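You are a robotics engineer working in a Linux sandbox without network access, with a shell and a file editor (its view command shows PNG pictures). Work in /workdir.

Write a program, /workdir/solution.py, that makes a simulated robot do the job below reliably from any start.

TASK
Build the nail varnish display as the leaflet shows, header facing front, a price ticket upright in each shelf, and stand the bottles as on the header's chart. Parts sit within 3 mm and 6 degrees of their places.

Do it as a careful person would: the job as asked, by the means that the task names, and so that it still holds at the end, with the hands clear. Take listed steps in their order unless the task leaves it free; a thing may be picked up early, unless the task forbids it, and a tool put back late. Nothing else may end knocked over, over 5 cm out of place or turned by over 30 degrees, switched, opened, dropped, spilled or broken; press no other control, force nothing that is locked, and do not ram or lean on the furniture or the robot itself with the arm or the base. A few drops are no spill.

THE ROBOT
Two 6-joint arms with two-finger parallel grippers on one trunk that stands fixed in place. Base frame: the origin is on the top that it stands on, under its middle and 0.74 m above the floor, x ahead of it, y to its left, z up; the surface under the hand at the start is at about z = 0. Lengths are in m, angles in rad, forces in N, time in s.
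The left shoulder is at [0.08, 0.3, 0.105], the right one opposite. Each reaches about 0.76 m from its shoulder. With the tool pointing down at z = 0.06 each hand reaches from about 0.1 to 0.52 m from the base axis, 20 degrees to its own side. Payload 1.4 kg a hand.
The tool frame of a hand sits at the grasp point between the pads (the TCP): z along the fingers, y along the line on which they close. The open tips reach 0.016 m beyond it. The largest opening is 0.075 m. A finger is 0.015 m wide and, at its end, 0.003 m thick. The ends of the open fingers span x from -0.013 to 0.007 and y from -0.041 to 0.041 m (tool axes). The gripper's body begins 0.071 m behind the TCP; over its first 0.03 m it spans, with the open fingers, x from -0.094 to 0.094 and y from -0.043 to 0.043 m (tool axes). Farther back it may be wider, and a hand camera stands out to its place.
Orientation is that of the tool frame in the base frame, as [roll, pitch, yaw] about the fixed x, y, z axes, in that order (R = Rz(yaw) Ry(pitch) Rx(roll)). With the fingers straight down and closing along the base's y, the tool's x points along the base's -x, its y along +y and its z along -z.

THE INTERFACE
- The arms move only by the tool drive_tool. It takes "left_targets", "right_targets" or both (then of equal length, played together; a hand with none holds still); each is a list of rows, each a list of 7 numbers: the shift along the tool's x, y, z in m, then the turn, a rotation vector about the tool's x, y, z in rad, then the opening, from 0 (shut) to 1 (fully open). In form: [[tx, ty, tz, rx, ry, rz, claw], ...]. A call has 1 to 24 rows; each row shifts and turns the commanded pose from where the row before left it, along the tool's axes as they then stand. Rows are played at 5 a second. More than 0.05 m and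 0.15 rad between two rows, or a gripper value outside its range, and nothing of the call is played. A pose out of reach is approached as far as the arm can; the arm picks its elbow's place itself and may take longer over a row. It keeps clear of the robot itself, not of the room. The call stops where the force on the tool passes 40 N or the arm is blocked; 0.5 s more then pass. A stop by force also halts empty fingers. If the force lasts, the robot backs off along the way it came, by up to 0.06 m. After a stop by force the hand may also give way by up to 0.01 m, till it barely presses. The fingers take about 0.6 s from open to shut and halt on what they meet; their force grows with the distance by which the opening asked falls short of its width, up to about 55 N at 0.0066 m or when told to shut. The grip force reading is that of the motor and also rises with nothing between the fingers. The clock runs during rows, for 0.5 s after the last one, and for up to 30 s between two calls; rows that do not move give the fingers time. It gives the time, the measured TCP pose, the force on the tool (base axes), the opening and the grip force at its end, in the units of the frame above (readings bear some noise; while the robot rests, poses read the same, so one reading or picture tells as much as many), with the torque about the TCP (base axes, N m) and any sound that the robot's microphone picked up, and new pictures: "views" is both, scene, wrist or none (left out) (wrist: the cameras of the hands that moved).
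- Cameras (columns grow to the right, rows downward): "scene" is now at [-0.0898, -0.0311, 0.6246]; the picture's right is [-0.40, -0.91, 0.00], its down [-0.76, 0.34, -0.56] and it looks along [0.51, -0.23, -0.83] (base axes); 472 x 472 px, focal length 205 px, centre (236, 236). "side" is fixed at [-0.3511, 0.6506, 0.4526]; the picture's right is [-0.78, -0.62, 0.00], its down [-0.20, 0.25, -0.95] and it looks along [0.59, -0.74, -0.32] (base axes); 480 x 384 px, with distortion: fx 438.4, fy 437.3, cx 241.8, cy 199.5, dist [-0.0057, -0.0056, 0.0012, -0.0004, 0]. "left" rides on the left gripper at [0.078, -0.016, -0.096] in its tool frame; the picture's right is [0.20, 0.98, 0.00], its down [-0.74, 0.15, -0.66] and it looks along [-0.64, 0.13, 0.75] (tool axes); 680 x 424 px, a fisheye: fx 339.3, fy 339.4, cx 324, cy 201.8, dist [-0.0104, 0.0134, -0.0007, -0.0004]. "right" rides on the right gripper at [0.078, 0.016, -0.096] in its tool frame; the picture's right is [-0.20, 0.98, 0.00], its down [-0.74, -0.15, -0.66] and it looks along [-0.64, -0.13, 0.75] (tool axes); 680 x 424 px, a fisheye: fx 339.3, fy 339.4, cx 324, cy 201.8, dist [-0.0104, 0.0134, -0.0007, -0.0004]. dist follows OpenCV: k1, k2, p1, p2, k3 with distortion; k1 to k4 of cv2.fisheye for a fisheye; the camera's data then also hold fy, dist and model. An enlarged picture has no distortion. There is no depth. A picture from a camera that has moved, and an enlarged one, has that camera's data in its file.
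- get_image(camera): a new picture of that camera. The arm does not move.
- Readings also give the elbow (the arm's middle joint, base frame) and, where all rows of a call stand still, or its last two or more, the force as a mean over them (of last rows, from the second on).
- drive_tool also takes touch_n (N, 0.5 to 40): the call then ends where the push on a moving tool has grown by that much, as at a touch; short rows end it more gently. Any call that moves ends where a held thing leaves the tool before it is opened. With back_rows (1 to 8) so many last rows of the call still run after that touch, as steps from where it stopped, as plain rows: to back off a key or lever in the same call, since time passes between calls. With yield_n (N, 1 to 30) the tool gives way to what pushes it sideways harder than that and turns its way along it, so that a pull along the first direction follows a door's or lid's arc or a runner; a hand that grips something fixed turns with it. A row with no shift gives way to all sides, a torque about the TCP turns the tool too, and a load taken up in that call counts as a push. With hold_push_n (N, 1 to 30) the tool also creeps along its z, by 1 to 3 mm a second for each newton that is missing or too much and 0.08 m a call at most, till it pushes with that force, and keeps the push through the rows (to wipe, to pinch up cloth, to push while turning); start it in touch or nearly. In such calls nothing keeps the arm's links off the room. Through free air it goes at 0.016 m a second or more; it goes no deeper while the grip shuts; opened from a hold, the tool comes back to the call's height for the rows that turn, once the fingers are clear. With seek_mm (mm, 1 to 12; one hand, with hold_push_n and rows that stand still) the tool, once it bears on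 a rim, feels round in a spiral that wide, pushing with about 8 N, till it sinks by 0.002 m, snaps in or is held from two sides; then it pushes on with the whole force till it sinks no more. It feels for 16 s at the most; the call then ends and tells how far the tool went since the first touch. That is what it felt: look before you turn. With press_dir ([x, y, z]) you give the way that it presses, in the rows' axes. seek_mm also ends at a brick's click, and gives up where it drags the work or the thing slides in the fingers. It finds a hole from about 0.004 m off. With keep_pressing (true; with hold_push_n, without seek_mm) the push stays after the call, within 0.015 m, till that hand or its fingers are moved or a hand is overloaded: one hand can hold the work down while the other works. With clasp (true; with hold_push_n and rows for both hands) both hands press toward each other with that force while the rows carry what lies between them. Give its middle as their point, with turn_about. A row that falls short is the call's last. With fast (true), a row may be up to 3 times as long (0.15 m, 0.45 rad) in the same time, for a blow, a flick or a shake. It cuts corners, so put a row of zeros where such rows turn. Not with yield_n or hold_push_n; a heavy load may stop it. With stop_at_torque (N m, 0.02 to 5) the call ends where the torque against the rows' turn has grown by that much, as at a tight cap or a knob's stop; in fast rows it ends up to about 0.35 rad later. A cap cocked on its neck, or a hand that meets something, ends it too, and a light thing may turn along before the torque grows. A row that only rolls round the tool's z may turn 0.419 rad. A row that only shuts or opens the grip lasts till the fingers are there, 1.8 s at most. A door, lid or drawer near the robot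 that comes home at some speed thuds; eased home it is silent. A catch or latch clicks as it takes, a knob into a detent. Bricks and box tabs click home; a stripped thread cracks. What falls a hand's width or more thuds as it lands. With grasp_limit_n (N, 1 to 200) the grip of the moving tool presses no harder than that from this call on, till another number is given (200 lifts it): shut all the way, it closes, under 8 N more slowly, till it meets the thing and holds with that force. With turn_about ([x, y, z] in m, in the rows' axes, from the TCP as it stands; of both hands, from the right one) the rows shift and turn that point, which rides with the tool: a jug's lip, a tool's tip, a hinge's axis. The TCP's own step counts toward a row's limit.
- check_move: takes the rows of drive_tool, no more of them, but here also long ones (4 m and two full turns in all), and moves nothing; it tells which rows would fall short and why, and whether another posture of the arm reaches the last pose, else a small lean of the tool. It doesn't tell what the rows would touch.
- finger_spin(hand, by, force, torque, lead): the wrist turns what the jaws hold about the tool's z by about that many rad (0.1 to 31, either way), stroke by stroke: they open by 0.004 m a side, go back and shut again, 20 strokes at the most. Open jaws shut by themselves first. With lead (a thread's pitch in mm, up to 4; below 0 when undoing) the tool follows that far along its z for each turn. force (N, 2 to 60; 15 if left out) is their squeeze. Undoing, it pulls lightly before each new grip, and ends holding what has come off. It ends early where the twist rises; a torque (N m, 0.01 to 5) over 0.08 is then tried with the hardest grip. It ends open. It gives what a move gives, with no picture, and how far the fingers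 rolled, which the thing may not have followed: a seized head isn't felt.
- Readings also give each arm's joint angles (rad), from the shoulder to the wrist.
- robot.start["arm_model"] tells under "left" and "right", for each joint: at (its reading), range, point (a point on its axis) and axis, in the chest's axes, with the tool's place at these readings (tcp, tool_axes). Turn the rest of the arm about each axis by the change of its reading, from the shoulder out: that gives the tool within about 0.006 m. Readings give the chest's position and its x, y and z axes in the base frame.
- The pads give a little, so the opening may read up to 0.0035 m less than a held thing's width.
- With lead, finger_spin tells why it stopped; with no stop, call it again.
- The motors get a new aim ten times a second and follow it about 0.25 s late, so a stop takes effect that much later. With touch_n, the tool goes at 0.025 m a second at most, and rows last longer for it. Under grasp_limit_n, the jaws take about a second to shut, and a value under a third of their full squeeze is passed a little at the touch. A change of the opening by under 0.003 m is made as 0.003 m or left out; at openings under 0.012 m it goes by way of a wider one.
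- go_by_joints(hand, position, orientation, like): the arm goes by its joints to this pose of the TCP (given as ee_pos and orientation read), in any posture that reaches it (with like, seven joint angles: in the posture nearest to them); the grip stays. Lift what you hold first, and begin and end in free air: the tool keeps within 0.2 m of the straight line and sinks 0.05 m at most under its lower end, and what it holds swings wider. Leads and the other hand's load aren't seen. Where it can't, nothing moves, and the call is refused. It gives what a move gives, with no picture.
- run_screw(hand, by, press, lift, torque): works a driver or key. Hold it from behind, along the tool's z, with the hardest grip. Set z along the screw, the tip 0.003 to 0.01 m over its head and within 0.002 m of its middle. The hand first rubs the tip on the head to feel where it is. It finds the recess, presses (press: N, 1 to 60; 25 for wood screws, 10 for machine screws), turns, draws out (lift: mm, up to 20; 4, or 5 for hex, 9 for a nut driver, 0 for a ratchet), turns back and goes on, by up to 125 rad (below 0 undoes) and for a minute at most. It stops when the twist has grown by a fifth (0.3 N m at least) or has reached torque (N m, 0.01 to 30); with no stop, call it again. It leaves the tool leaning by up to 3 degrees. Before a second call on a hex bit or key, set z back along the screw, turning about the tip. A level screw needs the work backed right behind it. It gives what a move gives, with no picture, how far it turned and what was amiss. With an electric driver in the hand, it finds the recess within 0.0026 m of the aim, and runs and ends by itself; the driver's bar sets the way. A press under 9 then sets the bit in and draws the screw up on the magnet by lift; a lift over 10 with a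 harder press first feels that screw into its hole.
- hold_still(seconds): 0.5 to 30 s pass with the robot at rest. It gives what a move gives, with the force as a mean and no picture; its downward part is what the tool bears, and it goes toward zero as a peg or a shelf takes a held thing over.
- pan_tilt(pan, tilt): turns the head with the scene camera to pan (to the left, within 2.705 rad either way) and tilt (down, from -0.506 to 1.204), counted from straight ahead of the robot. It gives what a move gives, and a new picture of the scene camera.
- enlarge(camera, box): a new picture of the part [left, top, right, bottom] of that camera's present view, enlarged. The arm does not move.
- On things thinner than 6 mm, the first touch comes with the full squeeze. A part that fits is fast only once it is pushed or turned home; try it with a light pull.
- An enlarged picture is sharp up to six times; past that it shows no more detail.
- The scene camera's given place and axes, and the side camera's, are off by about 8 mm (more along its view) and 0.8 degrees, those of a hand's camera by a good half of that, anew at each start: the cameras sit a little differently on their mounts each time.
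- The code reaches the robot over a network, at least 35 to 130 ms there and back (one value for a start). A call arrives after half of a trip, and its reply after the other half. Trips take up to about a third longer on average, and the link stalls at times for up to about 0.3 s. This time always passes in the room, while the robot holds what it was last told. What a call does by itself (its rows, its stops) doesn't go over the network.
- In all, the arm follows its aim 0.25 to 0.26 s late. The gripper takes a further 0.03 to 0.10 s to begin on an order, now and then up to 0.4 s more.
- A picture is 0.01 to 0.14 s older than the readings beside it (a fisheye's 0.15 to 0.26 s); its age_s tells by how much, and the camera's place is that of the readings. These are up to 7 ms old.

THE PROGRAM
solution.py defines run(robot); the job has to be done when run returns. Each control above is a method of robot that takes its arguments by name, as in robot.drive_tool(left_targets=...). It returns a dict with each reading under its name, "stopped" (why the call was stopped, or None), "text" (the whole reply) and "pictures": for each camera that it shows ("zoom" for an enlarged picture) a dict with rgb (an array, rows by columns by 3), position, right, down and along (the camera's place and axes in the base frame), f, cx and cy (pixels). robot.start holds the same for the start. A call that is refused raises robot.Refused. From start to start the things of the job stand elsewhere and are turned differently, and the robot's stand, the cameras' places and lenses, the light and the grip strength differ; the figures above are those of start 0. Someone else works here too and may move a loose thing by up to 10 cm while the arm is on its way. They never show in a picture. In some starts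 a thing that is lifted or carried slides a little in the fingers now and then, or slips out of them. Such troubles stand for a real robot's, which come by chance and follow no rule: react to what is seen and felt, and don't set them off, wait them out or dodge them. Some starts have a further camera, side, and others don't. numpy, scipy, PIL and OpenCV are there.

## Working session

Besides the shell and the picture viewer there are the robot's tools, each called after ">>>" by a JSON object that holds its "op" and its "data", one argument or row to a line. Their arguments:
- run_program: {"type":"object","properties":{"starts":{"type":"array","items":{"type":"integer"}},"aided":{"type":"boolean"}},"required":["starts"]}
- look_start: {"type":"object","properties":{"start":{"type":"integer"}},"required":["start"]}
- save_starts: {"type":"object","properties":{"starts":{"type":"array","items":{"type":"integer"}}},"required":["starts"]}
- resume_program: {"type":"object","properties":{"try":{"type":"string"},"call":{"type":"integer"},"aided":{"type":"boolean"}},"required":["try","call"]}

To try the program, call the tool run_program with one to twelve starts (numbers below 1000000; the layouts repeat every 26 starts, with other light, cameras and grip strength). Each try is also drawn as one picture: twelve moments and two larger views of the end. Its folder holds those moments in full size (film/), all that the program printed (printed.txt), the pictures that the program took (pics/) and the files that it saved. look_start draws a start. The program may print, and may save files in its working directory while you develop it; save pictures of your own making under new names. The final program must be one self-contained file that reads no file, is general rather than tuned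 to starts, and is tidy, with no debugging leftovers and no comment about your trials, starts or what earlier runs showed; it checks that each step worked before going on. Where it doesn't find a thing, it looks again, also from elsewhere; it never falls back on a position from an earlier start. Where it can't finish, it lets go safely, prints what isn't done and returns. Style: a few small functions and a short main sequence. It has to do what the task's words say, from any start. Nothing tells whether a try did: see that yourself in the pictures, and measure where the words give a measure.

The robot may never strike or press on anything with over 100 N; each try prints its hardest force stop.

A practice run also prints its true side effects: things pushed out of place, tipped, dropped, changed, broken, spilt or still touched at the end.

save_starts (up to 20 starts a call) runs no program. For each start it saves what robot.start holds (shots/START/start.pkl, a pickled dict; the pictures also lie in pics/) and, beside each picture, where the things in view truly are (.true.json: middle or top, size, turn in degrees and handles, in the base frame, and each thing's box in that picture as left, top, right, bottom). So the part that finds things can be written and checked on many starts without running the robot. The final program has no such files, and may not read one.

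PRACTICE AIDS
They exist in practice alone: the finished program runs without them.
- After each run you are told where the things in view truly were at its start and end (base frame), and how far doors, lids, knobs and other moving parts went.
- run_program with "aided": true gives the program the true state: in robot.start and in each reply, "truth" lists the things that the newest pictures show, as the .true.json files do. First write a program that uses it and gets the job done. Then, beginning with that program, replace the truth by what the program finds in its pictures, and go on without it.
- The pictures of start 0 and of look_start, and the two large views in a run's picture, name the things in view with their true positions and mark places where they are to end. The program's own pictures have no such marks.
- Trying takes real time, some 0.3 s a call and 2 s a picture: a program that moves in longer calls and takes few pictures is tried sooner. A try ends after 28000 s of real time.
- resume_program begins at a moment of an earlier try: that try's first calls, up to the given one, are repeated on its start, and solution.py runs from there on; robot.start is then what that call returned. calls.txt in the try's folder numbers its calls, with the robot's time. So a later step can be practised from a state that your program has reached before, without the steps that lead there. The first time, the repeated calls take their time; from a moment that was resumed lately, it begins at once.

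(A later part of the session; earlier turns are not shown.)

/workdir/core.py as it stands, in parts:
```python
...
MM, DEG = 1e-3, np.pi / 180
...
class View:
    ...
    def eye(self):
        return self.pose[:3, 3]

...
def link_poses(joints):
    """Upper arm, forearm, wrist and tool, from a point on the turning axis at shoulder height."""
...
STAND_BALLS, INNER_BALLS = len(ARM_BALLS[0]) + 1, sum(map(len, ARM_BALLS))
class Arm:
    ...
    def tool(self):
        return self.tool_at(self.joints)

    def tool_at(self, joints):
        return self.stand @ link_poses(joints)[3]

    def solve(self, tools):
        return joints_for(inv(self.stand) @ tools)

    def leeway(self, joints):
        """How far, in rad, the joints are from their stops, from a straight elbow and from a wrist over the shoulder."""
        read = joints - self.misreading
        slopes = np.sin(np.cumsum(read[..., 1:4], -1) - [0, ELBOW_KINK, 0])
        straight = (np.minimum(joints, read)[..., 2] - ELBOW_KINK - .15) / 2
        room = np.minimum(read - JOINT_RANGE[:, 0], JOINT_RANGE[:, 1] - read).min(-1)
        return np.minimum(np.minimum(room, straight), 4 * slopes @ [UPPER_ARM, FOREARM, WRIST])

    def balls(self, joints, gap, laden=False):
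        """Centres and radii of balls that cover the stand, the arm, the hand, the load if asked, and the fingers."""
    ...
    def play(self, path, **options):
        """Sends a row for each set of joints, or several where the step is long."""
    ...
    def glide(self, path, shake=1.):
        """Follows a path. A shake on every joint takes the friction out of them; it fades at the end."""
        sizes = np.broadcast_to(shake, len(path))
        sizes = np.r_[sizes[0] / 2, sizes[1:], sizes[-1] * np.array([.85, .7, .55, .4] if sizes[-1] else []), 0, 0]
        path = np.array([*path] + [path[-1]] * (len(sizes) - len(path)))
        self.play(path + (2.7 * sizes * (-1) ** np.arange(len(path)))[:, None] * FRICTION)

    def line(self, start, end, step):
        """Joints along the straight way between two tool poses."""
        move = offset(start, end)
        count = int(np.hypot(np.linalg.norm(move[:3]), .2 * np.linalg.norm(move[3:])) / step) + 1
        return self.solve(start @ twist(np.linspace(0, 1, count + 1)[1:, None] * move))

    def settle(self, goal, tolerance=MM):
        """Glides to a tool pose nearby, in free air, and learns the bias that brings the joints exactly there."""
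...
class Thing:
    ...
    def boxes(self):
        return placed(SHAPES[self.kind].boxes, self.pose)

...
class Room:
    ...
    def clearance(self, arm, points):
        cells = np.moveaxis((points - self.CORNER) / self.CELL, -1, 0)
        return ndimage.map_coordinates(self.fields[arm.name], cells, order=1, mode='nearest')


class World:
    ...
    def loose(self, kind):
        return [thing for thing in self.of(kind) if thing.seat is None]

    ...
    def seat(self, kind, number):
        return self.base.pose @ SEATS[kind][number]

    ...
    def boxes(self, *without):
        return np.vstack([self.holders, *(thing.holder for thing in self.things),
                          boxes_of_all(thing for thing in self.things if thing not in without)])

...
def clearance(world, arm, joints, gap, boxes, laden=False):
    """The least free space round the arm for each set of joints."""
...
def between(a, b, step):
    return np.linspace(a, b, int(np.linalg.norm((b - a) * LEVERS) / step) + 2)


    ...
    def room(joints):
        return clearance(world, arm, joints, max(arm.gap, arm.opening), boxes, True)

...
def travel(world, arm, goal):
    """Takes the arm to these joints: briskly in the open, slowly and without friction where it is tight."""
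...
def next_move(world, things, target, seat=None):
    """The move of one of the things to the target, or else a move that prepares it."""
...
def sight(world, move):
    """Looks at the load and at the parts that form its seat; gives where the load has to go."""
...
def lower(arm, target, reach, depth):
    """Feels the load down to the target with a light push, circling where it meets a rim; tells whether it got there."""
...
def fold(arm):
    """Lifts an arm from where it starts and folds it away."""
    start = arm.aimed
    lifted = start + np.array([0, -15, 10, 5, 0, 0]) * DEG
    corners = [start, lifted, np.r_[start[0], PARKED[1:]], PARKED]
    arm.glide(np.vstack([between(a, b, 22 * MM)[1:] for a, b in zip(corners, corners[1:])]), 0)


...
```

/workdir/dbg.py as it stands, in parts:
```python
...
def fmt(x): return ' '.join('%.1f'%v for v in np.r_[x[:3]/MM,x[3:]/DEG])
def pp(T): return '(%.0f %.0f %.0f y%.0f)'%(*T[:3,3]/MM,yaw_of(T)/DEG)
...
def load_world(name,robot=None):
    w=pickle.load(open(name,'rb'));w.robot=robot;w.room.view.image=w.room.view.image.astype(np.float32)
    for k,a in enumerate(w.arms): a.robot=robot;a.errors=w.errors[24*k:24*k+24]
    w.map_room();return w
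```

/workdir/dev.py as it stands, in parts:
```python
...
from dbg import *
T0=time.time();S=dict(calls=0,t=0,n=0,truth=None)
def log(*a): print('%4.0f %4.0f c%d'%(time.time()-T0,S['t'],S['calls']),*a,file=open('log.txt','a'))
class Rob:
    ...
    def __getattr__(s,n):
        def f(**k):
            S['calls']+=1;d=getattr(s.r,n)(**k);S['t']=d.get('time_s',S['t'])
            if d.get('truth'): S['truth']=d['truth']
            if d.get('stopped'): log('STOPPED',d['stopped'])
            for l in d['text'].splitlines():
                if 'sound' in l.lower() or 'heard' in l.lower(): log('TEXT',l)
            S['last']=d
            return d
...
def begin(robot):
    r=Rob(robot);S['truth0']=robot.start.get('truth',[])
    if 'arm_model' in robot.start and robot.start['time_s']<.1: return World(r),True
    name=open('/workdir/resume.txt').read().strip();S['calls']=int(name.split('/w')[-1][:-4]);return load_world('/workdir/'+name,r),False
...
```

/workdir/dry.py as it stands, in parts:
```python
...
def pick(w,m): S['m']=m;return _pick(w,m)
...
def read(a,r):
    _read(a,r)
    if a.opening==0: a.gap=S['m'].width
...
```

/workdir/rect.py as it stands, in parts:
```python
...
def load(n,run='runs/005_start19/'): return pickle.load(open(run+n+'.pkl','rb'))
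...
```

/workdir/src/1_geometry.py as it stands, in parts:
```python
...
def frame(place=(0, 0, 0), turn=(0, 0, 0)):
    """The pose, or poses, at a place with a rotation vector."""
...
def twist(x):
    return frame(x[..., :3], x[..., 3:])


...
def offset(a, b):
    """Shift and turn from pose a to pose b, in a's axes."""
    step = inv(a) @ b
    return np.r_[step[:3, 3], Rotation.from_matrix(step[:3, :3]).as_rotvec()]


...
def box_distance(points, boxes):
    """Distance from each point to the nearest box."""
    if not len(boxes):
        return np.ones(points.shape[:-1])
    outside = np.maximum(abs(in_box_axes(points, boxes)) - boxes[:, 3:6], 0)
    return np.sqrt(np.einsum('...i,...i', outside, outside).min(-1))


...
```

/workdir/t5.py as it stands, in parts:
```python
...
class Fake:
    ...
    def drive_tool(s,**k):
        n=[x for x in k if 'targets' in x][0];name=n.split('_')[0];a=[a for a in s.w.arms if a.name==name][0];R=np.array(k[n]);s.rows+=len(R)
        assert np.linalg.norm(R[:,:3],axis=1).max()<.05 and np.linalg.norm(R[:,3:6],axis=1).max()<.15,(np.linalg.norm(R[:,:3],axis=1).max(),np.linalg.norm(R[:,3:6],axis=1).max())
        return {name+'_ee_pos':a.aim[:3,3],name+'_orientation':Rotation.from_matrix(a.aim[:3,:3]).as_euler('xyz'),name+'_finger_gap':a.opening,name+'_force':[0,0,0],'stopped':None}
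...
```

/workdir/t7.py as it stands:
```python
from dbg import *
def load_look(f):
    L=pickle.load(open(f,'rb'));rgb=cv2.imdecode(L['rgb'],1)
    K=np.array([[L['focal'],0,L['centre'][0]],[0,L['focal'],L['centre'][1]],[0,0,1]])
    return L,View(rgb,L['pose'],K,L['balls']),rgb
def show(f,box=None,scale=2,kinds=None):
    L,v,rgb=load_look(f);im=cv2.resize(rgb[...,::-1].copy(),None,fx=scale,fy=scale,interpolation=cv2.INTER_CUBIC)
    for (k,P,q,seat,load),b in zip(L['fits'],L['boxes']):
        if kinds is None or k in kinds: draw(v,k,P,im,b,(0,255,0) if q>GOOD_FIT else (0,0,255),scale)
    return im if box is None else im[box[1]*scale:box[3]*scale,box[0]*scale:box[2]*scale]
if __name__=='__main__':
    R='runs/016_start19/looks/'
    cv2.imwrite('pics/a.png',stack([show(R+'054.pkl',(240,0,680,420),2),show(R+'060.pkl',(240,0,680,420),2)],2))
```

```bash
cd /workdir && head -3 runs/019_start19/solution.py 2>/dev/null; printf 'import sys\nsys.path.insert(0,"/workdir")\nfrom exp1 import *\n' > solution.py; cat o1.txt; ls pics/rf*
```

```text
import sys;sys.path.insert(0,'/workdir')
from dev import *
def run(robot): dev_run(robot)
22 FAIL no headway  moves 25 rows 3491 1+313s ['shelf None right 2.8', 'ticket 2 right 4.0'] ['in route no free way for the right arm', 'in route no free way for the right arm', 'in route no free way for the right arm']
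8 FAIL no free way for the right arm (378 -261 0 y-66) moves 17 rows 1749 50+65s ['base None right 2.1', 'bottle None right 0.4', 'ticket 2 right 6.5', 'ticket 2 right 6.8', 'ticket 2 right 7.0', 'ticket 2 right 7.0', 'ticket 2 right 6.7', 'ticket 2 right 6.6', 'ticket 2 right 7.8'] ['in route no free way for the right arm', 'in route no free way for the right arm', 'in route no free way for the right arm']
14 FAIL the side cannot be brought to its place (188 -66 0 y-96) moves 2 rows 467 65+10s ['shelf None left 2.0', 'base None right 2.2'] ['in next_move the side cannot be brought to', 'in next_move the side cannot be brought to', 'in next_move the side cannot be brought to']
pics/rf22_1.pkl
pics/rf22_10.pkl
pics/rf22_11.pkl
pics/rf22_12.pkl
pics/rf22_13.pkl
pics/rf22_14.pkl
pics/rf22_15.pkl
pics/rf22_16.pkl
pics/rf22_17.pkl
pics/rf22_18.pkl
pics/rf22_19.pkl
pics/rf22_2.pkl
pics/rf22_20.pkl
pics/rf22_21.pkl
pics/rf22_22.pkl
pics/rf22_23.pkl
pics/rf22_24.pkl
pics/rf22_25.pkl
pics/rf22_26.pkl
pics/rf22_27.pkl
pics/rf22_3.pkl
pics/rf22_4.pkl
pics/rf22_5.pkl
pics/rf22_6.pkl
pics/rf22_7.pkl
pics/rf22_8.pkl
pics/rf22_9.pkl
pics/rf8_28.pkl
pics/rf8_29.pkl
pics/rf8_30.pkl
pics/rf8_31.pkl
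pics/rf8_32.pkl
pics/rf8_33.pkl
pics/rf8_34.pkl
```

>>> {"op": "resume_program", "data": {
  "try": "019_start19",
  "call": 417,
  "aided": true
}}

```text
start 19: the program ran to its end; ended at 1701 s after 208 calls; force stops 0; side effects: price ticket is still touched; picture: runs/021_start19/film.png
truly, at the start (base frame, m): black display base middle [0.298, 0.041, 0.013], turned -89.0 degrees; purple stepped side middle [0.415, -0.108, 0.062], turned -97.0 degrees; purple stepped side middle [0.408, -0.164, 0.062], turned -97.0 degrees; white shelf bar middle [0.241, 0.273, 0.008], turned -78.0 degrees; white shelf bar middle [0.353, 0.37, 0.008], turned 113.0 degrees; white shelf bar middle [0.565, 0.067, 0.008], turned -175.0 degrees; pink header card middle [0.536, 0.228, 0.074], turned -67.0 degrees; yellow price ticket middle [0.375, -0.302, 0.023], turned -81.0 degrees; yellow price ticket middle [0.425, -0.294, 0.023], turned -81.0 degrees; yellow price ticket middle [0.474, -0.287, 0.023], turned -81.0 degrees; red nail varnish middle [0.173, -0.178, 0.033], turned -64.0 degrees; pink nail varnish middle [0.292, -0.228, 0.033], turned -80.0 degrees; orange nail varnish middle [0.164, -0.251, 0.033], turned -85.0 degrees; yellow nail varnish middle [0.285, -0.102, 0.033], turned -81.0 degrees; green nail varnish middle [0.168, -0.06, 0.033], turned -128.0 degrees; teal nail varnish middle [0.292, -0.283, 0.033], turned 45.0 degrees
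truly, at the end (base frame, m): black display base middle [0.298, 0.041, 0.013], turned -89.0 degrees; purple stepped side middle [0.3, -0.029, 0.063], turned -89.0 degrees; purple stepped side middle [0.296, 0.11, 0.063], turned -88.0 degrees; white shelf bar middle [0.242, 0.038, 0.039], turned -88.0 degrees; white shelf bar middle [0.287, 0.04, 0.067], turned -88.0 degrees; white shelf bar middle [0.333, 0.042, 0.095], turned -88.0 degrees; pink header card middle [0.367, 0.043, 0.159], turned -88.0 degrees; yellow price ticket middle [0.318, 0.041, 0.109], turned 92.0 degrees; yellow price ticket middle [0.223, 0.033, 0.072], turned 94.0 degrees; yellow price ticket middle [0.272, 0.04, 0.081], turned 91.0 degrees; red nail varnish middle [0.173, -0.178, 0.033], turned -64.0 degrees; pink nail varnish middle [0.292, -0.228, 0.033], turned -80.0 degrees; orange nail varnish middle [0.164, -0.251, 0.033], turned -85.0 degrees; yellow nail varnish middle [0.285, -0.102, 0.033], turned -81.0 degrees; green nail varnish middle [0.168, -0.06, 0.033], turned -128.0 degrees; teal nail varnish middle [0.292, -0.283, 0.033], turned 45.0 degrees
```

```bash
cd /workdir && grep -E "EXP|MOVE|CRASH|TROUBLE" runs/021_start19/log.txt | cut -c1-170
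```

```text
   2    0 c417 MOVE ticket 2 right 1.7 (421 -295 6 y98) -> (221 42 36 y-89) pad(0 0 26) w2 tilt 0
  74 1185 c435 EXP level OK  err 0.0 1.1 -0.7 0.0 -0.0 -0.2 | | 0.3 1.6 -2.6 -0.6 -0.5 -0.3 t 9
 115 1208 c443 EXP tilt BAD err 0.0 1.1 -0.7 0.0 -0.0 -0.2 | -2.4 10.8 10.5 0.6 5.0 0.0 | -1.3 1.9 10.8 0.6 1.3 -0.1 t 13
 158 1230 c451 EXP tilt0 OK  err 0.0 1.1 -0.7 0.0 -0.0 -0.2 | | 0.2 0.2 3.8 -0.1 0.5 -0.1 t 11
 201 1252 c459 EXP zig OK  err 0.0 1.1 -0.7 0.0 -0.0 -0.2 | | -0.3 -0.5 3.6 0.4 0.3 0.1 t 11
 242 1272 c467 EXP level BAD err 1.3 -0.2 0.1 -0.0 0.0 0.1 | | 2.5 2.3 9.0 0.6 0.0 -0.1 t 8
 291 1296 c476 EXP tilt OK  err 1.3 -0.2 0.1 -0.0 0.0 0.1 | 1.8 -3.0 -1.3 -2.1 3.1 0.2 | 2.6 -4.9 2.4 -1.0 -0.3 -0.0 t 13
 340 1319 c484 EXP tilt0 OK  err 1.3 -0.2 0.1 -0.0 0.0 0.1 | | 0.6 -0.3 4.8 -0.3 0.6 0.0 t 11
 385 1341 c492 EXP zig OK  err 1.3 -0.2 0.1 -0.0 0.0 0.1 | | -0.6 -0.7 4.4 0.5 0.3 0.4 t 11
 426 1361 c500 EXP level OK  err -0.7 0.7 -0.4 -0.0 -0.0 -0.2 | | 0.4 0.2 -0.5 -0.4 -0.3 -0.4 t 9
 476 1385 c509 EXP tilt BAD err -0.7 0.7 -0.4 -0.0 -0.0 -0.2 | -0.3 2.7 6.6 -0.6 4.4 0.1 | -1.9 1.8 10.0 0.4 1.1 -0.3 t 13
 523 1408 c517 EXP tilt0 BAD err -0.7 0.7 -0.4 -0.0 -0.0 -0.2 | | 1.1 1.4 9.8 -0.1 0.4 -0.3 t 11
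 569 1429 c525 EXP zig OK  err -0.7 0.7 -0.4 -0.0 -0.0 -0.2 | | -1.1 -0.5 -0.1 -0.0 -0.7 0.0 t 11
 607 1450 c533 EXP level BAD err -1.2 -0.6 0.5 -0.0 -0.0 1.0 | | -1.3 2.9 10.5 0.7 0.6 1.1 t 8
 658 1474 c542 EXP tilt OK  err -1.2 -0.6 0.5 -0.0 -0.0 1.0 | -0.1 3.1 3.1 -0.4 3.7 1.2 | 0.5 -0.0 6.5 0.1 0.2 0.9 t 13
 706 1497 c550 EXP tilt0 BAD err -1.2 -0.6 0.5 -0.0 -0.0 1.0 | | 0.4 -0.6 6.9 -0.2 0.4 0.8 t 11
 751 1519 c558 EXP zig BAD err -1.2 -0.6 0.5 -0.0 -0.0 1.0 | | 1.4 0.1 8.7 0.6 0.1 1.1 t 11
 787 1539 c566 EXP level BAD err 1.8 0.5 0.1 -0.0 -0.0 0.9 | | 4.2 2.4 10.7 0.4 0.1 0.8 t 8
 837 1563 c575 EXP tilt BAD err 1.8 0.5 0.1 -0.0 -0.0 0.9 | 5.2 7.5 11.5 0.3 4.0 1.2 | 2.9 0.3 10.3 -0.1 0.3 0.9 t 13
 883 1585 c583 EXP tilt0 BAD err 1.8 0.5 0.1 -0.0 -0.0 0.9 | | 5.7 0.8 10.8 0.1 0.1 0.9 t 11
 927 1608 c591 EXP zig BAD err 1.8 0.5 0.1 -0.0 -0.0 0.9 | | 5.7 -0.6 10.9 0.2 -0.5 1.0 t 11
 962 1628 c599 EXP level BAD err 0.1 -0.9 0.2 0.0 0.0 0.8 | | 6.5 -0.1 10.3 0.2 -0.4 0.9 t 9
1016 1653 c608 EXP tilt BAD err 0.1 -0.9 0.2 0.0 0.0 0.8 | 7.4 2.8 11.5 -0.1 3.0 1.2 | 5.3 -2.1 10.9 0.1 -0.1 0.8 t 13
1059 1676 c616 EXP tilt0 BAD err 0.1 -0.9 0.2 0.0 0.0 0.8 | | 6.2 -1.4 11.3 -0.1 -0.2 0.8 t 11
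1099 1698 c624 EXP zig BAD err 0.1 -0.9 0.2 0.0 0.0 0.8 | | 6.3 -2.3 12.0 0.5 -0.9 1.1 t 11
```

```bash
cd /workdir && grep -vE "look" runs/021_start19/log.txt | grep -v EXP | cut -c1-170 | head -20; grep -E "settle" runs/019_start19/log.txt | cut -c1-100; ls runs/021_start19 | head -20; sed -n '430,436p' runs/021_start19/calls.txt | cut -c1-300
```

```text
   2    0 c417 MOVE ticket 2 right 1.7 (421 -295 6 y98) -> (221 42 36 y-89) pad(0 0 26) w2 tilt 0
  53 1177 c432   settle 3 0.2 0.4 2.6 -0.2 0.2 -0.0
 176 1241 c456   settle 3 1.0 0.8 2.9 -0.2 0.4 0.0
 219 1264 c464   settle 3 1.3 1.3 3.2 -0.4 0.3 -0.1
 260 1283 c472   settle 3 1.6 0.8 2.0 -0.0 0.4 0.0
 359 1330 c489   settle 3 1.1 0.2 3.8 -0.2 0.5 -0.0
 541 1418 c522   settle 3 2.4 0.2 2.0 -0.3 0.6 0.1
 624 1461 c538   settle 3 2.4 1.0 0.6 -0.2 0.5 0.1
 677 1486 c547   settle 3 1.7 1.6 1.0 -0.4 0.4 -0.1
 725 1508 c555   settle 3 1.5 1.1 2.8 -0.3 0.7 -0.0
 766 1531 c563   settle 3 1.9 1.2 1.4 -0.1 0.2 0.0
 805 1550 c571   settle 3 1.5 0.8 3.1 -0.3 0.6 0.1
 853 1574 c580   settle 3 3.1 1.0 4.1 -0.4 0.8 0.2
 902 1597 c588   settle 3 3.3 1.7 5.4 -0.4 1.0 -0.0
 945 1619 c596   settle 3 4.1 2.2 5.3 -0.7 1.2 -0.1
 982 1640 c604   settle 3 3.0 0.6 2.8 -0.3 0.7 0.1
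1033 1665 c613   settle 3 3.9 2.2 4.3 -0.5 1.2 0.0
1076 1688 c621   settle 3 5.2 1.7 7.3 -0.6 1.3 0.0
 442  462 c177   settle 3 2.8 -0.8 2.2 -0.4 0.4 0.4
 512  531 c204   settle 3 -1.6 0.7 -1.8 -0.3 -0.1 0.2
 919  838 c310   settle 3 -0.0 0.1 2.8 -0.2 0.4 -0.0
1354 1176 c432   settle 3 0.8 -0.0 4.5 -0.1 0.5 0.0
1725 1408 c508   settle 3 0.2 -0.0 2.6 -0.0 0.3 0.1
calls.txt
film
film.png
log.txt
looks
pics
printed.txt
solution.py
430 1171.4 s drive_tool
431 1174.1 s drive_tool
432 1176.7 s drive_tool
433 1176.8 s enlarge
434 1182.8 s drive_tool
435 1185.4 s drive_tool
436 1188.8 s drive_tool
```

```bash
cd /workdir && cat > t15.py <<'E'
from t7 import *
w=load_world('runs/019_start19/w647.pkl');a=w.arms[1]
print('bias',a.bias/DEG,'aim-reading',fmt(offset(a.aim,a.reading)),a.joints/DEG,a.misreading/DEG)
for n in (65,105,113,150):
    L,v,rgb=load_look('runs/019_start19/looks/%03d.pkl'%n);q=a.solve(L['tool']);print(n,(q-a.misreading)/DEG,a.leeway(q)/DEG)
print(JOINT_RANGE.T/DEG)
for f in sorted(glob.glob('runs/019_start19/w*.pkl'),key=lambda f:int(f.split('/w')[-1][:-4])):
    w=pickle.load(open(f,'rb'));print(f[-8:],w.arms[0].bias/DEG,w.arms[1].bias/DEG)
E
python3 t15.py
```

```text
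bias [ 0.095 -0.568  0.823 -1.086  0.126  0.36 ] aim-reading -1.0 -1.5 2.5 0.9 0.3 -0.2 [ -6.386  17.261 100.662  55.448   2.79   74.158] [ 0.318  0.698  0.274 -1.002  1.919  1.084]
65 [ 54.406  31.661  57.284  78.664   4.176 -39.125] 9.342075563228999
105 [ 58.196  26.394  70.929  72.033   6.492 -33.895] 15.97370734844133
113 [ 67.337  34.179  66.47   79.689  -1.652 -25.309] 8.317130575306203
150 [ -6.851  16.046 100.435  56.324   1.095  72.767] 31.682336168003456
[[-143.239  -88.006   13.768  -88.006  -88.006 -117.972]
 [ 143.239  117.972  174.981   88.006   88.006  117.972]]
/w66.pkl [0. 0. 0. 0. 0. 0.] [0. 0. 0. 0. 0. 0.]
/w86.pkl [0. 0. 0. 0. 0. 0.] [-0.034  0.161  0.169 -0.377 -0.192  0.207]
w111.pkl [0. 0. 0. 0. 0. 0.] [ 0.007 -0.593 -0.163 -0.503 -0.348  0.098]
w133.pkl [-0.097 -0.173 -0.595 -0.161 -0.187 -0.036] [ 0.007 -0.593 -0.163 -0.503 -0.348  0.098]
w159.pkl [-0.108 -0.485 -0.494 -0.167 -0.194  0.151] [ 0.007 -0.593 -0.163 -0.503 -0.348  0.098]
w186.pkl [-0.108 -0.485 -0.494 -0.167 -0.194  0.151] [-0.046 -0.779  0.11  -1.406  0.62   0.289]
w213.pkl [-0.166 -0.228 -0.581 -0.13  -0.582 -0.037] [-0.046 -0.779  0.11  -1.406  0.62   0.289]
w377.pkl [-0.166 -0.228 -0.581 -0.13  -0.582 -0.037] [-0.131  0.644 -0.81   0.118  0.129 -0.039]
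w417.pkl [-0.166 -0.228 -0.581 -0.13  -0.582 -0.037] [-0.01   0.252 -0.499 -0.012  0.114  0.03 ]
w647.pkl [-0.166 -0.228 -0.581 -0.13  -0.582 -0.037] [ 0.095 -0.568  0.823 -1.086  0.126  0.36 ]
```

```bash
cd /workdir && python3 - <<'E'
s=open('dev.py').read()
s=s.replace("""                if 'sound' in l.lower() or 'heard' in l.lower(): log('TEXT',l)""","""                key=re.sub(r'[-0-9.]+','',l)[:25]
                if 'sound' in l.lower() or 'heard' in l.lower() or 'short' in l.lower() or key not in SEEN and S['n']>2: log('TEXT',l[:200])
                SEEN.add(key)""").replace("T0=time.time()","import re\nSEEN=set();T0=time.time()")
open('dev.py','w').write(s)
E
cat > exp1.py <<'E'
from dev import *
def poly(arm,poses,steps):
    path=[]
    for a,b,s in zip(poses,poses[1:],steps): path+=[*arm.line(a,b,s*MM)]
    return path
def resync(arm):
    r=arm.reading
    arm.read(arm.robot.go_by_joints(hand=arm.name,position=r[:3,3].tolist(),orientation=Rotation.from_matrix(r[:3,:3]).as_euler('xyz').tolist()));arm.aim=r
def attempt(w,move,name,err):
    arm,thing,g=move.arm,move.thing,GRASPS['ticket']
    target=w.seat('ticket',2);reach=move.last_turn@inv(arm.hold)
    P=max((-5,5),key=lambda p: arm.leeway(arm.solve(target@frame(turn=Y*p*DEG)@reach)))*(name!='levelzig')
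    def at(x,y,z,yaw=0,pitch=P): return target@frame(np.array([x,y,z])*MM,Z*yaw*DEG)@frame(X*.0226*np.sign(pitch),Y*pitch*DEG)@frame(-X*.0226*np.sign(pitch))@reach
    arm.settle(at(0,0,17),1.5*MM)
    target=core.sight(w,move);reach=move.last_turn@inv(arm.hold);true=at(0,0,0)@inv(reach);target=target@twist(err)
    def now(): return fmt(offset(true,arm.tool@inv(reach)))
    def h(): return offset(true,arm.tool@inv(reach))[2]
    t0=S['t'];out=[]
    arm.glide(poly(arm,[arm.tool,at(0,0,12),at(0,0,4),at(0,0,4)],[2,1.5,1]));out.append('peck %s %s |'%('OK' if h()<7.5*MM else 'no',now()[:14]))
    if h()>7.5*MM:
        if name in('levelzig','zig'):
            arm.glide(poly(arm,[at(0,0,5),at(2,7,5,1),at(-2,-7,5,-1),at(0,0,5),at(0,0,3)],[1.3,1.3,1.5,1.5]))
        if name=='hammer':
            ys=np.r_[np.linspace(0,3,5),np.linspace(3,-3,14),np.linspace(-3,0,4)]
            arm.play([arm.solve(at(0,y,5+16*(-1)**k))+2.7*(-1)**k*FRICTION*[1,0,0,0,1,1] for k,y in enumerate(ys)]);out.append(now()[:14])
            arm.glide([arm.solve(at(0,0,3))]*2)
        if name=='seek':
            d=(arm.tool[:3,:3].T@-Z).tolist()
            r=arm.robot.drive_tool(**{arm.name+'_targets':[[0,0,0,0,0,0,0]]*2},hold_push_n=5,seek_mm=5,press_dir=d);arm.read(r);out.append(str(r['stopped']))
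        log('EXP',name,'OK ' if h()<7.5*MM else 'BAD','err',fmt(err),'|',*out,'|',now(),'t %.0f'%(S['t']-t0))
        if name=='seek':
            arm.aim=arm.reading;arm.glide(poly(arm,[arm.tool,at(0,0,55)],[4]));resync(arm)
    else: log('EXP',name,'---','err',fmt(err),*out)
    arm.glide([*arm.line(arm.tool,at(0,0,17),2.5*MM)])
    return len(out)>1 or 'no' in out[0]
def run(robot):
    w,_=begin(robot)
    g=GRASPS['ticket'];g.costs=g.costs+3*(abs(g.tools[:,2,2]+np.cos(15*DEG))>.01)
    move=core.next_move(w,w.loose('ticket'),w.seat('ticket',2),2);arm=move.arm
    core.pick(w,move)
    travel(w,arm,arm.solve(move.target@frame((0,0,g.hover))@move.last_turn@inv(arm.hold)));core.sight(w,move);log('leeway',arm.leeway(arm.joints)/DEG)
    r=np.random.default_rng(1)
    for k in range(7):
        err=r.uniform(-1,1,6)*[1.5*MM,0,1*MM,0,0,.7*DEG]+np.r_[0,(-1)**k*r.uniform(1,2)*MM,0,0,0,0]
        for name in ('levelzig','zig','hammer','seek'):
            try: attempt(w,move,name,err)
            except (Trouble,robot.Refused) as e: log('EXP ERR',name,e);resync(arm)
        log('bias',arm.bias/DEG)
E
```

```text
(no output)
```

>>> {"op": "resume_program", "data": {
  "try": "019_start19",
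  "call": 417
}}

```text
start 19: the program ran to its end; ended at 1847 s after 217 calls; force stops 0; side effects: price ticket is still touched; picture: runs/022_start19/film.png
truly, at the start (base frame, m): black display base middle [0.298, 0.041, 0.013], turned -89.0 degrees; purple stepped side middle [0.415, -0.108, 0.062], turned -97.0 degrees; purple stepped side middle [0.408, -0.164, 0.062], turned -97.0 degrees; white shelf bar middle [0.241, 0.273, 0.008], turned -78.0 degrees; white shelf bar middle [0.353, 0.37, 0.008], turned 113.0 degrees; white shelf bar middle [0.565, 0.067, 0.008], turned -175.0 degrees; pink header card middle [0.536, 0.228, 0.074], turned -67.0 degrees; yellow price ticket middle [0.375, -0.302, 0.023], turned -81.0 degrees; yellow price ticket middle [0.425, -0.294, 0.023], turned -81.0 degrees; yellow price ticket middle [0.474, -0.287, 0.023], turned -81.0 degrees; red nail varnish middle [0.173, -0.178, 0.033], turned -64.0 degrees; pink nail varnish middle [0.292, -0.228, 0.033], turned -80.0 degrees; orange nail varnish middle [0.164, -0.251, 0.033], turned -85.0 degrees; yellow nail varnish middle [0.285, -0.102, 0.033], turned -81.0 degrees; green nail varnish middle [0.168, -0.06, 0.033], turned -128.0 degrees; teal nail varnish middle [0.292, -0.283, 0.033], turned 45.0 degrees
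truly, at the end (base frame, m): black display base middle [0.298, 0.041, 0.013], turned -89.0 degrees; purple stepped side middle [0.299, -0.029, 0.063], turned -89.0 degrees; purple stepped side middle [0.296, 0.111, 0.063], turned -89.0 degrees; white shelf bar middle [0.242, 0.039, 0.039], turned -88.0 degrees; white shelf bar middle [0.287, 0.04, 0.067], turned -89.0 degrees; white shelf bar middle [0.333, 0.042, 0.095], turned -88.0 degrees; pink header card middle [0.367, 0.043, 0.159], turned -89.0 degrees; yellow price ticket middle [0.318, 0.041, 0.109], turned 92.0 degrees; yellow price ticket middle [0.229, 0.035, 0.079], turned 92.0 degrees; yellow price ticket middle [0.271, 0.041, 0.081], turned 91.0 degrees; red nail varnish middle [0.173, -0.178, 0.033], turned -64.0 degrees; pink nail varnish middle [0.292, -0.228, 0.033], turned -80.0 degrees; orange nail varnish middle [0.164, -0.251, 0.033], turned -85.0 degrees; yellow nail varnish middle [0.285, -0.102, 0.033], turned -81.0 degrees; green nail varnish middle [0.168, -0.06, 0.033], turned -128.0 degrees; teal nail varnish middle [0.292, -0.283, 0.033], turned 45.0 degrees
```

```bash
cd /workdir; grep -vE " look " runs/022_start19/log.txt | cut -c11-170
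```

```text
c417 MOVE ticket 2 right 1.7 (421 -295 6 y98) -> (221 42 36 y-89) pad(0 0 26) w2 tilt 15
c431 leeway 25.262528524040455
c438 EXP levelzig BAD err 0.0 1.8 -0.7 0.0 0.0 -0.1 | peck no -2.7 1.5 8.8 0 | | -4.3 4.4 8.7 0.7 1.0 -0.0 t 12
c445 EXP zig BAD err 0.0 1.8 -0.7 0.0 0.0 -0.1 | peck no -1.8 2.3 9.0 0 | | -3.0 4.2 9.0 0.9 0.6 -0.1 t 13
c452 EXP hammer BAD err 0.0 1.8 -0.7 0.0 0.0 -0.1 | peck no -0.9 1.2 9.6 0 | -6.1 -4.4 18.4 | -1.3 -0.5 8.1 -0.1 0.5 -0.2 t 12
c459 STOPPED stopped in row 2 (right hand): it sank and bears again, or is held from two sides; the commanded pose is now the measured one
c459 TEXT the right tool went since the first touch: [-0.0027, 0.0007, -0.0105]
c459 TEXT stopped in row 2 (right hand): it sank and bears again, or is held from two sides; the commanded pose is now the measured one
c459 EXP seek OK  err 0.0 1.8 -0.7 0.0 0.0 -0.1 | peck no -1.3 1.6 8.5 0 | stopped in row 2 (right hand): it sank and bears again, or is held from two sides; th
c462 bias [-0.402 -0.156 -0.407 -0.056  0.198  0.021]
c469 EXP levelzig OK  err -0.3 -1.8 -0.9 0.0 0.0 -0.2 | peck no -0.5 -0.9 8.1  | | 0.2 -1.5 -1.7 -0.0 -0.6 -0.2 t 13
c476 EXP zig OK  err -0.3 -1.8 -0.9 0.0 0.0 -0.2 | peck no -1.2 -1.6 8.5  | | -2.1 0.1 5.0 0.8 0.5 -0.2 t 12
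c482 EXP hammer --- err -0.3 -1.8 -0.9 0.0 0.0 -0.2 peck OK -1.9 -0.4 5.1  |
c489 EXP seek BAD err -0.3 -1.8 -0.9 0.0 0.0 -0.2 | peck no 1.6 -1.9 8.5 0 | None | 0.4 0.6 8.6 -0.7 2.0 -0.9 t 22
c492 bias [-0.095  0.207 -0.151 -0.262  0.043  0.192]
c495   settle 3 1.8 0.0 1.8 -0.2 0.4 -0.0
c499 EXP levelzig BAD err -0.6 1.8 -0.7 0.0 0.0 -0.3 | peck no -2.1 2.3 8.2 0 | | -3.8 4.2 7.9 1.0 0.4 -0.2 t 13
c507 EXP zig BAD err -0.6 1.8 -0.7 0.0 0.0 -0.3 | peck no -3.0 1.7 8.1 0 | | -2.6 3.8 7.8 0.8 0.3 -0.4 t 12
c511 EXP hammer --- err -0.6 1.8 -0.7 0.0 0.0 -0.3 peck OK -1.6 1.1 6.7 - |
c516 EXP seek BAD err -0.6 1.8 -0.7 0.0 0.0 -0.3 | peck no -3.7 2.2 8.5 0 | None | -4.6 4.1 8.6 -1.1 3.1 -0.1 t 22
c519 bias [-0.097 -0.563 -0.253 -0.111  0.056 -0.095]
c525 EXP levelzig OK  err -0.7 -1.3 1.0 0.0 0.0 0.1 | peck no 2.0 -0.9 8.2 - | | 0.1 -1.2 -0.2 0.1 -0.6 0.1 t 13
c533 EXP zig OK  err -0.7 -1.3 1.0 0.0 0.0 0.1 | peck no 0.1 -1.0 7.8 0 | | -1.6 -0.1 7.1 0.2 0.2 0.1 t 12
c539 EXP hammer BAD err -0.7 -1.3 1.0 0.0 0.0 0.1 | peck no -0.9 -0.1 7.7  | -8.1 -4.1 17.9 | -0.5 -2.2 9.1 -0.2 0.4 -0.0 t 12
c545 EXP seek --- err -0.7 -1.3 1.0 0.0 0.0 0.1 peck OK -1.8 -0.1 7.5  |
c546 bias [-0.212 -0.107 -0.353  0.085  0.145 -0.044]
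c549   settle 3 1.9 -1.1 2.9 -0.1 0.4 0.1
c553 EXP levelzig BAD err -1.0 1.6 0.0 0.0 0.0 0.4 | peck no 0.9 1.7 9.2 0. | | -1.2 5.4 9.1 1.2 -0.3 0.3 t 13
c561 EXP zig BAD err -1.0 1.6 0.0 0.0 0.0 0.4 | peck no -3.5 2.8 9.7 0 | | -3.3 5.9 9.4 1.2 0.6 0.1 t 13
c567 EXP hammer BAD err -1.0 1.6 0.0 0.0 0.0 0.4 | peck no -3.5 3.1 9.2 0 | -7.6 -3.2 20.1 | -3.1 1.5 8.8 0.1 0.7 0.1 t 12
c573 EXP seek BAD err -1.0 1.6 0.0 0.0 0.0 0.4 | peck no -1.9 1.9 8.7 0 | None | -4.3 4.8 8.8 -0.2 3.6 0.6 t 22
c576 bias [-0.132 -0.856 -0.137  0.009  0.069 -0.039]
c583 EXP levelzig BAD err 1.3 -1.9 0.1 0.0 0.0 0.2 | peck no 2.9 -1.4 9.3 0 | | 1.1 -1.2 9.2 1.0 0.0 0.2 t 13
c590 EXP zig BAD err 1.3 -1.9 0.1 0.0 0.0 0.2 | peck no -1.4 -1.9 9.3  | | -0.6 0.8 8.5 0.6 0.4 0.0 t 12
c598 EXP hammer BAD err 1.3 -1.9 0.1 0.0 0.0 0.2 | peck no 1.2 -0.9 8.8 0 | -6.1 -3.8 21.0 | 0.5 -1.8 8.8 -0.1 0.2 0.1 t 12
c603 STOPPED stopped in row 2 (right hand): it sank and bears again, or is held from two sides; the commanded pose is now the measured one
c603 EXP seek OK  err 1.3 -1.9 0.1 0.0 0.0 0.2 | peck no 0.1 -0.6 8.7 0 | stopped in row 2 (right hand): it sank and bears again, or is held from two sides; the
c606 bias [-0.053 -0.134  0.041 -0.197  0.007  0.093]
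c609   settle 3 1.2 -0.6 2.3 -0.2 0.4 0.0
c613 EXP levelzig OK  err 0.3 1.1 0.7 0.0 0.0 0.4 | peck no -1.3 1.4 8.0 0 | | -0.5 1.7 2.3 0.4 -0.2 0.6 t 12
c619 EXP zig --- err 0.3 1.1 0.7 0.0 0.0 0.4 peck OK -0.4 0.0 5.9 - |
c625 EXP hammer BAD err 0.3 1.1 0.7 0.0 0.0 0.4 | peck no -1.8 1.4 9.1 0 | -6.3 -2.6 19.9 | -1.7 0.0 8.8 -0.1 0.7 0.3 t 12
c631 EXP seek BAD err 0.3 1.1 0.7 0.0 0.0 0.4 | peck no -0.9 2.0 9.5 0 | None | -3.5 4.5 9.2 0.0 3.5 0.5 t 22
c634 bias [-0.154 -0.4    0.08  -0.256  0.098  0.143]
```

```bash
cd /workdir && cat > t16.py <<'E'
from dbg import *
def parts(w,arm,q):
    gap=max(arm.gap,arm.opening);boxes=w.boxes(arm.load);c,r=arm.balls(q,gap,True);c,r=c[STAND_BALLS:],r[STAND_BALLS:]
    a=w.room.clearance(arm,c)-r;b=box_distance(c,boxes)-r
    return 'all %.0f room %.0f(#%d) box %.0f(#%d) leeway %.0f'%(clearance(w,arm,q[None],gap,boxes,True)[0]/MM,a.min()/MM,a.argmin(),b.min()/MM,b.argmin(),arm.leeway(q)/DEG)
for f in sys.argv[1:]:
    w=load_world('pics/rf%s.pkl'%f);arm=[a for a in w.arms if a.name==w.dump[0]][0];g=w.dump[1]
    print(f,arm.load and arm.load.kind,'gap %.0f %.0f'%(arm.gap/MM,arm.opening/MM))
    for q in (arm.aimed,g): print('   ',np.round(q/DEG),pp(arm.tool_at(q)),parts(w,arm,q))
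E
python3 t16.py 22_1 22_3 22_6 22_10 22_20 22_27 8_28 8_31 8_34; cut -c1-110 pics/dry22.txt | uniq -c | tail -22; cat pics/dry14.txt | cut -c1-140 | head -8
```

```text
22_1 None gap 16 16
    [ -5.   5.  95.  64.  -1. -10.] (375 -339 141 y-175) all 13 room 112(#132) box 13(#29) leeway 24
    [-45.  53.  41.  80. -14.  80.] (412 -652 67 y53) all 12 room 69(#47) box 12(#52) leeway 8
22_3 bottle gap 14 0
    [-57. -23. 140.  39.  43. -57.] (259 -445 79 y-170) all 22 room 118(#0) box 30(#143) leeway 35
    [  6.  10.  89.  67. -46.  70.] (424 -356 171 y109) all 14 room 88(#48) box 14(#117) leeway 21
22_6 bottle gap 14 0
    [-97.  -6. 128.  27.  39. -47.] (99 -628 79 y141) all 22 room 140(#0) box 73(#48) leeway 46
    [  6.   1.  98.  66. -46.  71.] (384 -359 171 y109) all 14 room 109(#47) box 14(#117) leeway 22
22_10 bottle gap 14 0
    [-97.  -5. 129.  25.  39. -47.] (99 -628 71 y141) all 14 room 141(#0) box 72(#32) leeway 46
    [  6.   1.  98.  66. -46.  71.] (384 -359 171 y109) all 14 room 109(#47) box 14(#117) leeway 22
22_20 bottle gap 14 0
    [-97.  -3. 132.  20.  39. -47.] (99 -628 51 y141) all -6 room 144(#0) box 59(#32) leeway 42
    [  6.   1.  98.  66. -46.  71.] (384 -359 171 y109) all 14 room 109(#47) box 14(#117) leeway 22
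22_27 bottle gap 14 0
    [-67.  -0. 132.  20. -41.  51.] (107 -627 39 y51) all -18 room 69(#47) box 18(#44) leeway 42
    [  6.   1.  98.  66. -46.  71.] (384 -359 171 y109) all 14 room 109(#47) box 14(#117) leeway 22
8_28 None gap 62 62
    [49. 23. 87. 45.  0. -1.] (344 30 84 y-130) all 2 room 2(#48) box 26(#50) leeway 32
    [-49.  33.  88.  22.  38. -39.] (453 -634 54 y-177) all 19 room 20(#137) box 19(#55) leeway 33
8_31 None gap 62 62
    [49. 23. 87. 45.  0. -1.] (344 30 84 y-130) all 2 room 2(#48) box 26(#50) leeway 32
    [-49.  33.  88.  22.  38. -39.] (453 -634 54 y-177) all 19 room 20(#137) box 19(#55) leeway 33
8_34 None gap 62 62
    [49. 23. 87. 45.  0. -1.] (344 30 84 y-130) all 2 room 2(#48) box 26(#50) leeway 32
    [-49.  33.  88.  22.  38. -39.] (453 -634 54 y-177) all 19 room 20(#137) box 19(#55) leeway 33
      1 TROUBLE in route no free way for the right arm
      1   gap 14.4 hold -0.0 0.0 0.0 0.0 -0.0 0.0
      1   lower True calls 0 0.0 -0.0 -4.0 -0.0 -0.0 0.0
      1   placed 0.0 0.0 -4.0 0.0 -0.0 0.0
      1 MOVE bottle 1 right 1.3 (103 -631 -36 y-129) -> (386 -364 92 y-176) pad(0 0 52) w14 tilt 48
      1   gap 14.4 hold -0.0 0.0 0.0 0.0 -0.0 0.0
      1 TROUBLE in route no free way for the right arm
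      1   gap 14.4 hold -0.0 0.0 0.0 0.0 -0.0 0.0
      1 TROUBLE in route no free way for the right arm
      1   gap 14.4 hold -0.0 0.0 0.0 0.0 -0.0 0.0
      1   lower True calls 0 0.0 -0.0 -4.0 -0.0 -0.0 0.0
      1   placed 0.0 -0.0 -4.0 -0.0 -0.0 0.0
      1 MOVE bottle 1 right 2.3 (103 -631 -40 y-129) -> (386 -364 92 y-176) pad(0 0 52) w14 tilt 48
      1   gap 14.4 hold -0.0 0.0 0.0 0.0 -0.0 0.0
      1 TROUBLE in route no free way for the right arm
      1   gap 14.4 hold -0.0 0.0 0.0 0.0 -0.0 0.0
      1 TROUBLE in route no free way for the right arm
      1   gap 14.4 hold -0.0 0.0 0.0 0.0 -0.0 0.0
      1   lower True calls 0 0.0 -0.0 -4.0 -0.0 -0.0 0.0
      1   placed 0.0 -0.0 -4.0 -0.0 -0.0 0.0
      5 TROUBLE in next_move no way to move the bottle
      1 TROUBLE in persist no headway
choose_site took 65
SITE (188 -66 0 y-96)
CHECKPOINT
MOVE shelf None left 2.0 (181 -158 0 y-153) -> (379 209 0 y-13) pad(0 0 15) w43 tilt 20
  gap 43.0 hold -0.0 0.0 0.0 0.0 -0.0 0.0
  lower True calls 0 0.0 -0.0 -4.0 0.0 -0.0 0.0
  placed 0.0 -0.0 -4.0 0.0 -0.0 0.0
MOVE base None right 2.2 (372 -320 0 y-178) -> (188 -66 0 y-96) pad(70 -20 20) w14 tilt 15
```

```bash
cd /workdir && cat > exp1.py <<'E'
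from dev import *
def run(robot):
    w,_=begin(robot);arm=w.arms[1];fold(arm);r=np.random.default_rng(0);out=[]
    for c in (np.array([20,0,70,55,0,0])*DEG,np.array([30,5,75,30,30,40])*DEG):
        arm.glide(between(arm.aimed,c,.03),0)
        for k in range(22):
            q=c+r.uniform(-3,3,6)*DEG;arm.play([q]*5);d=S['last']
            out.append((q,arm.joints,np.array(d['right_force']),np.array(d['right_ft_torque']),d['right_joint angles']))
    pickle.dump(out,open('k.pkl','wb'))
E
cat > t17.py <<'E'
from dbg import *
out=pickle.load(open('runs/023_start19/k.pkl','rb'));D=[];T=[]
for q,j,f,m,ja in out:
    P=link_poses(j)[3];J=np.array([offset(P,link_poses(j+1e-6*e)[3])/1e-6 for e in np.eye(6)])
    T.append(J@np.r_[P[:3,:3].T@f,P[:3,:3].T@m]);D.append(q-j)
D,T=np.array(D),np.array(T)
for k in range(6):
    A=np.c_[D[:,k],np.arange(len(D))<22,np.arange(len(D))>=22];s=np.linalg.lstsq(A,T[:,k],rcond=None)[0];print(k,s,'sd tau %.2f res %.2f'%(T[:,k].std(),(A@s-T[:,k]).std()))
E
```

```text
(no output)
```

>>> {"op": "run_program", "data": {
  "starts": [19]
}}

```text
start 19: the program ran to its end; ended at 87 s after 48 calls; force stops 0; side effects: none; picture: runs/023_start19/film.png
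truly, at the start (base frame, m): black display base middle [0.298, 0.041, 0.013], turned -89.0 degrees; purple stepped side middle [0.415, -0.108, 0.062], turned -97.0 degrees; purple stepped side middle [0.408, -0.164, 0.062], turned -97.0 degrees; white shelf bar middle [0.241, 0.273, 0.008], turned -78.0 degrees; white shelf bar middle [0.353, 0.37, 0.008], turned 113.0 degrees; white shelf bar middle [0.565, 0.067, 0.008], turned -175.0 degrees; pink header card middle [0.536, 0.228, 0.074], turned -67.0 degrees; yellow price ticket middle [0.375, -0.302, 0.023], turned -81.0 degrees; yellow price ticket middle [0.425, -0.294, 0.023], turned -81.0 degrees; yellow price ticket middle [0.474, -0.287, 0.023], turned -81.0 degrees; red nail varnish middle [0.173, -0.178, 0.033], turned -64.0 degrees; pink nail varnish middle [0.292, -0.228, 0.033], turned -80.0 degrees; orange nail varnish middle [0.164, -0.251, 0.033], turned -85.0 degrees; yellow nail varnish middle [0.285, -0.102, 0.033], turned -81.0 degrees; green nail varnish middle [0.168, -0.06, 0.033], turned -128.0 degrees; teal nail varnish middle [0.292, -0.283, 0.033], turned 45.0 degrees
truly, at the end (base frame, m): black display base middle [0.298, 0.041, 0.013], turned -89.0 degrees; purple stepped side middle [0.415, -0.108, 0.062], turned -97.0 degrees; purple stepped side middle [0.408, -0.164, 0.062], turned -97.0 degrees; white shelf bar middle [0.241, 0.273, 0.008], turned -78.0 degrees; white shelf bar middle [0.353, 0.37, 0.008], turned 113.0 degrees; white shelf bar middle [0.565, 0.067, 0.008], turned -175.0 degrees; pink header card middle [0.536, 0.228, 0.074], turned -67.0 degrees; yellow price ticket middle [0.375, -0.302, 0.023], turned -81.0 degrees; yellow price ticket middle [0.425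, -0.294, 0.023], turned -81.0 degrees; yellow price ticket middle [0.474, -0.287, 0.023], turned -81.0 degrees; red nail varnish middle [0.173, -0.178, 0.033], turned -64.0 degrees; pink nail varnish middle [0.292, -0.228, 0.033], turned -80.0 degrees; orange nail varnish middle [0.164, -0.251, 0.033], turned -85.0 degrees; yellow nail varnish middle [0.285, -0.102, 0.033], turned -81.0 degrees; green nail varnish middle [0.168, -0.06, 0.033], turned -128.0 degrees; teal nail varnish middle [0.292, -0.283, 0.033], turned 45.0 degrees
```

```bash
cd /workdir && python3 t17.py
```

```text
0 [-28.039  -0.073   0.085] sd tau 0.34 res 0.28
1 [-2.588  0.064  0.02 ] sd tau 0.52 res 0.52
2 [-53.647   0.381   0.103] sd tau 0.84 res 0.48
3 [5.413 0.055 0.036] sd tau 0.56 res 0.56
4 [-2.525 -0.054 -0.015] sd tau 0.14 res 0.14
5 [-4.151 -0.011  0.019] sd tau 0.08 res 0.07
```

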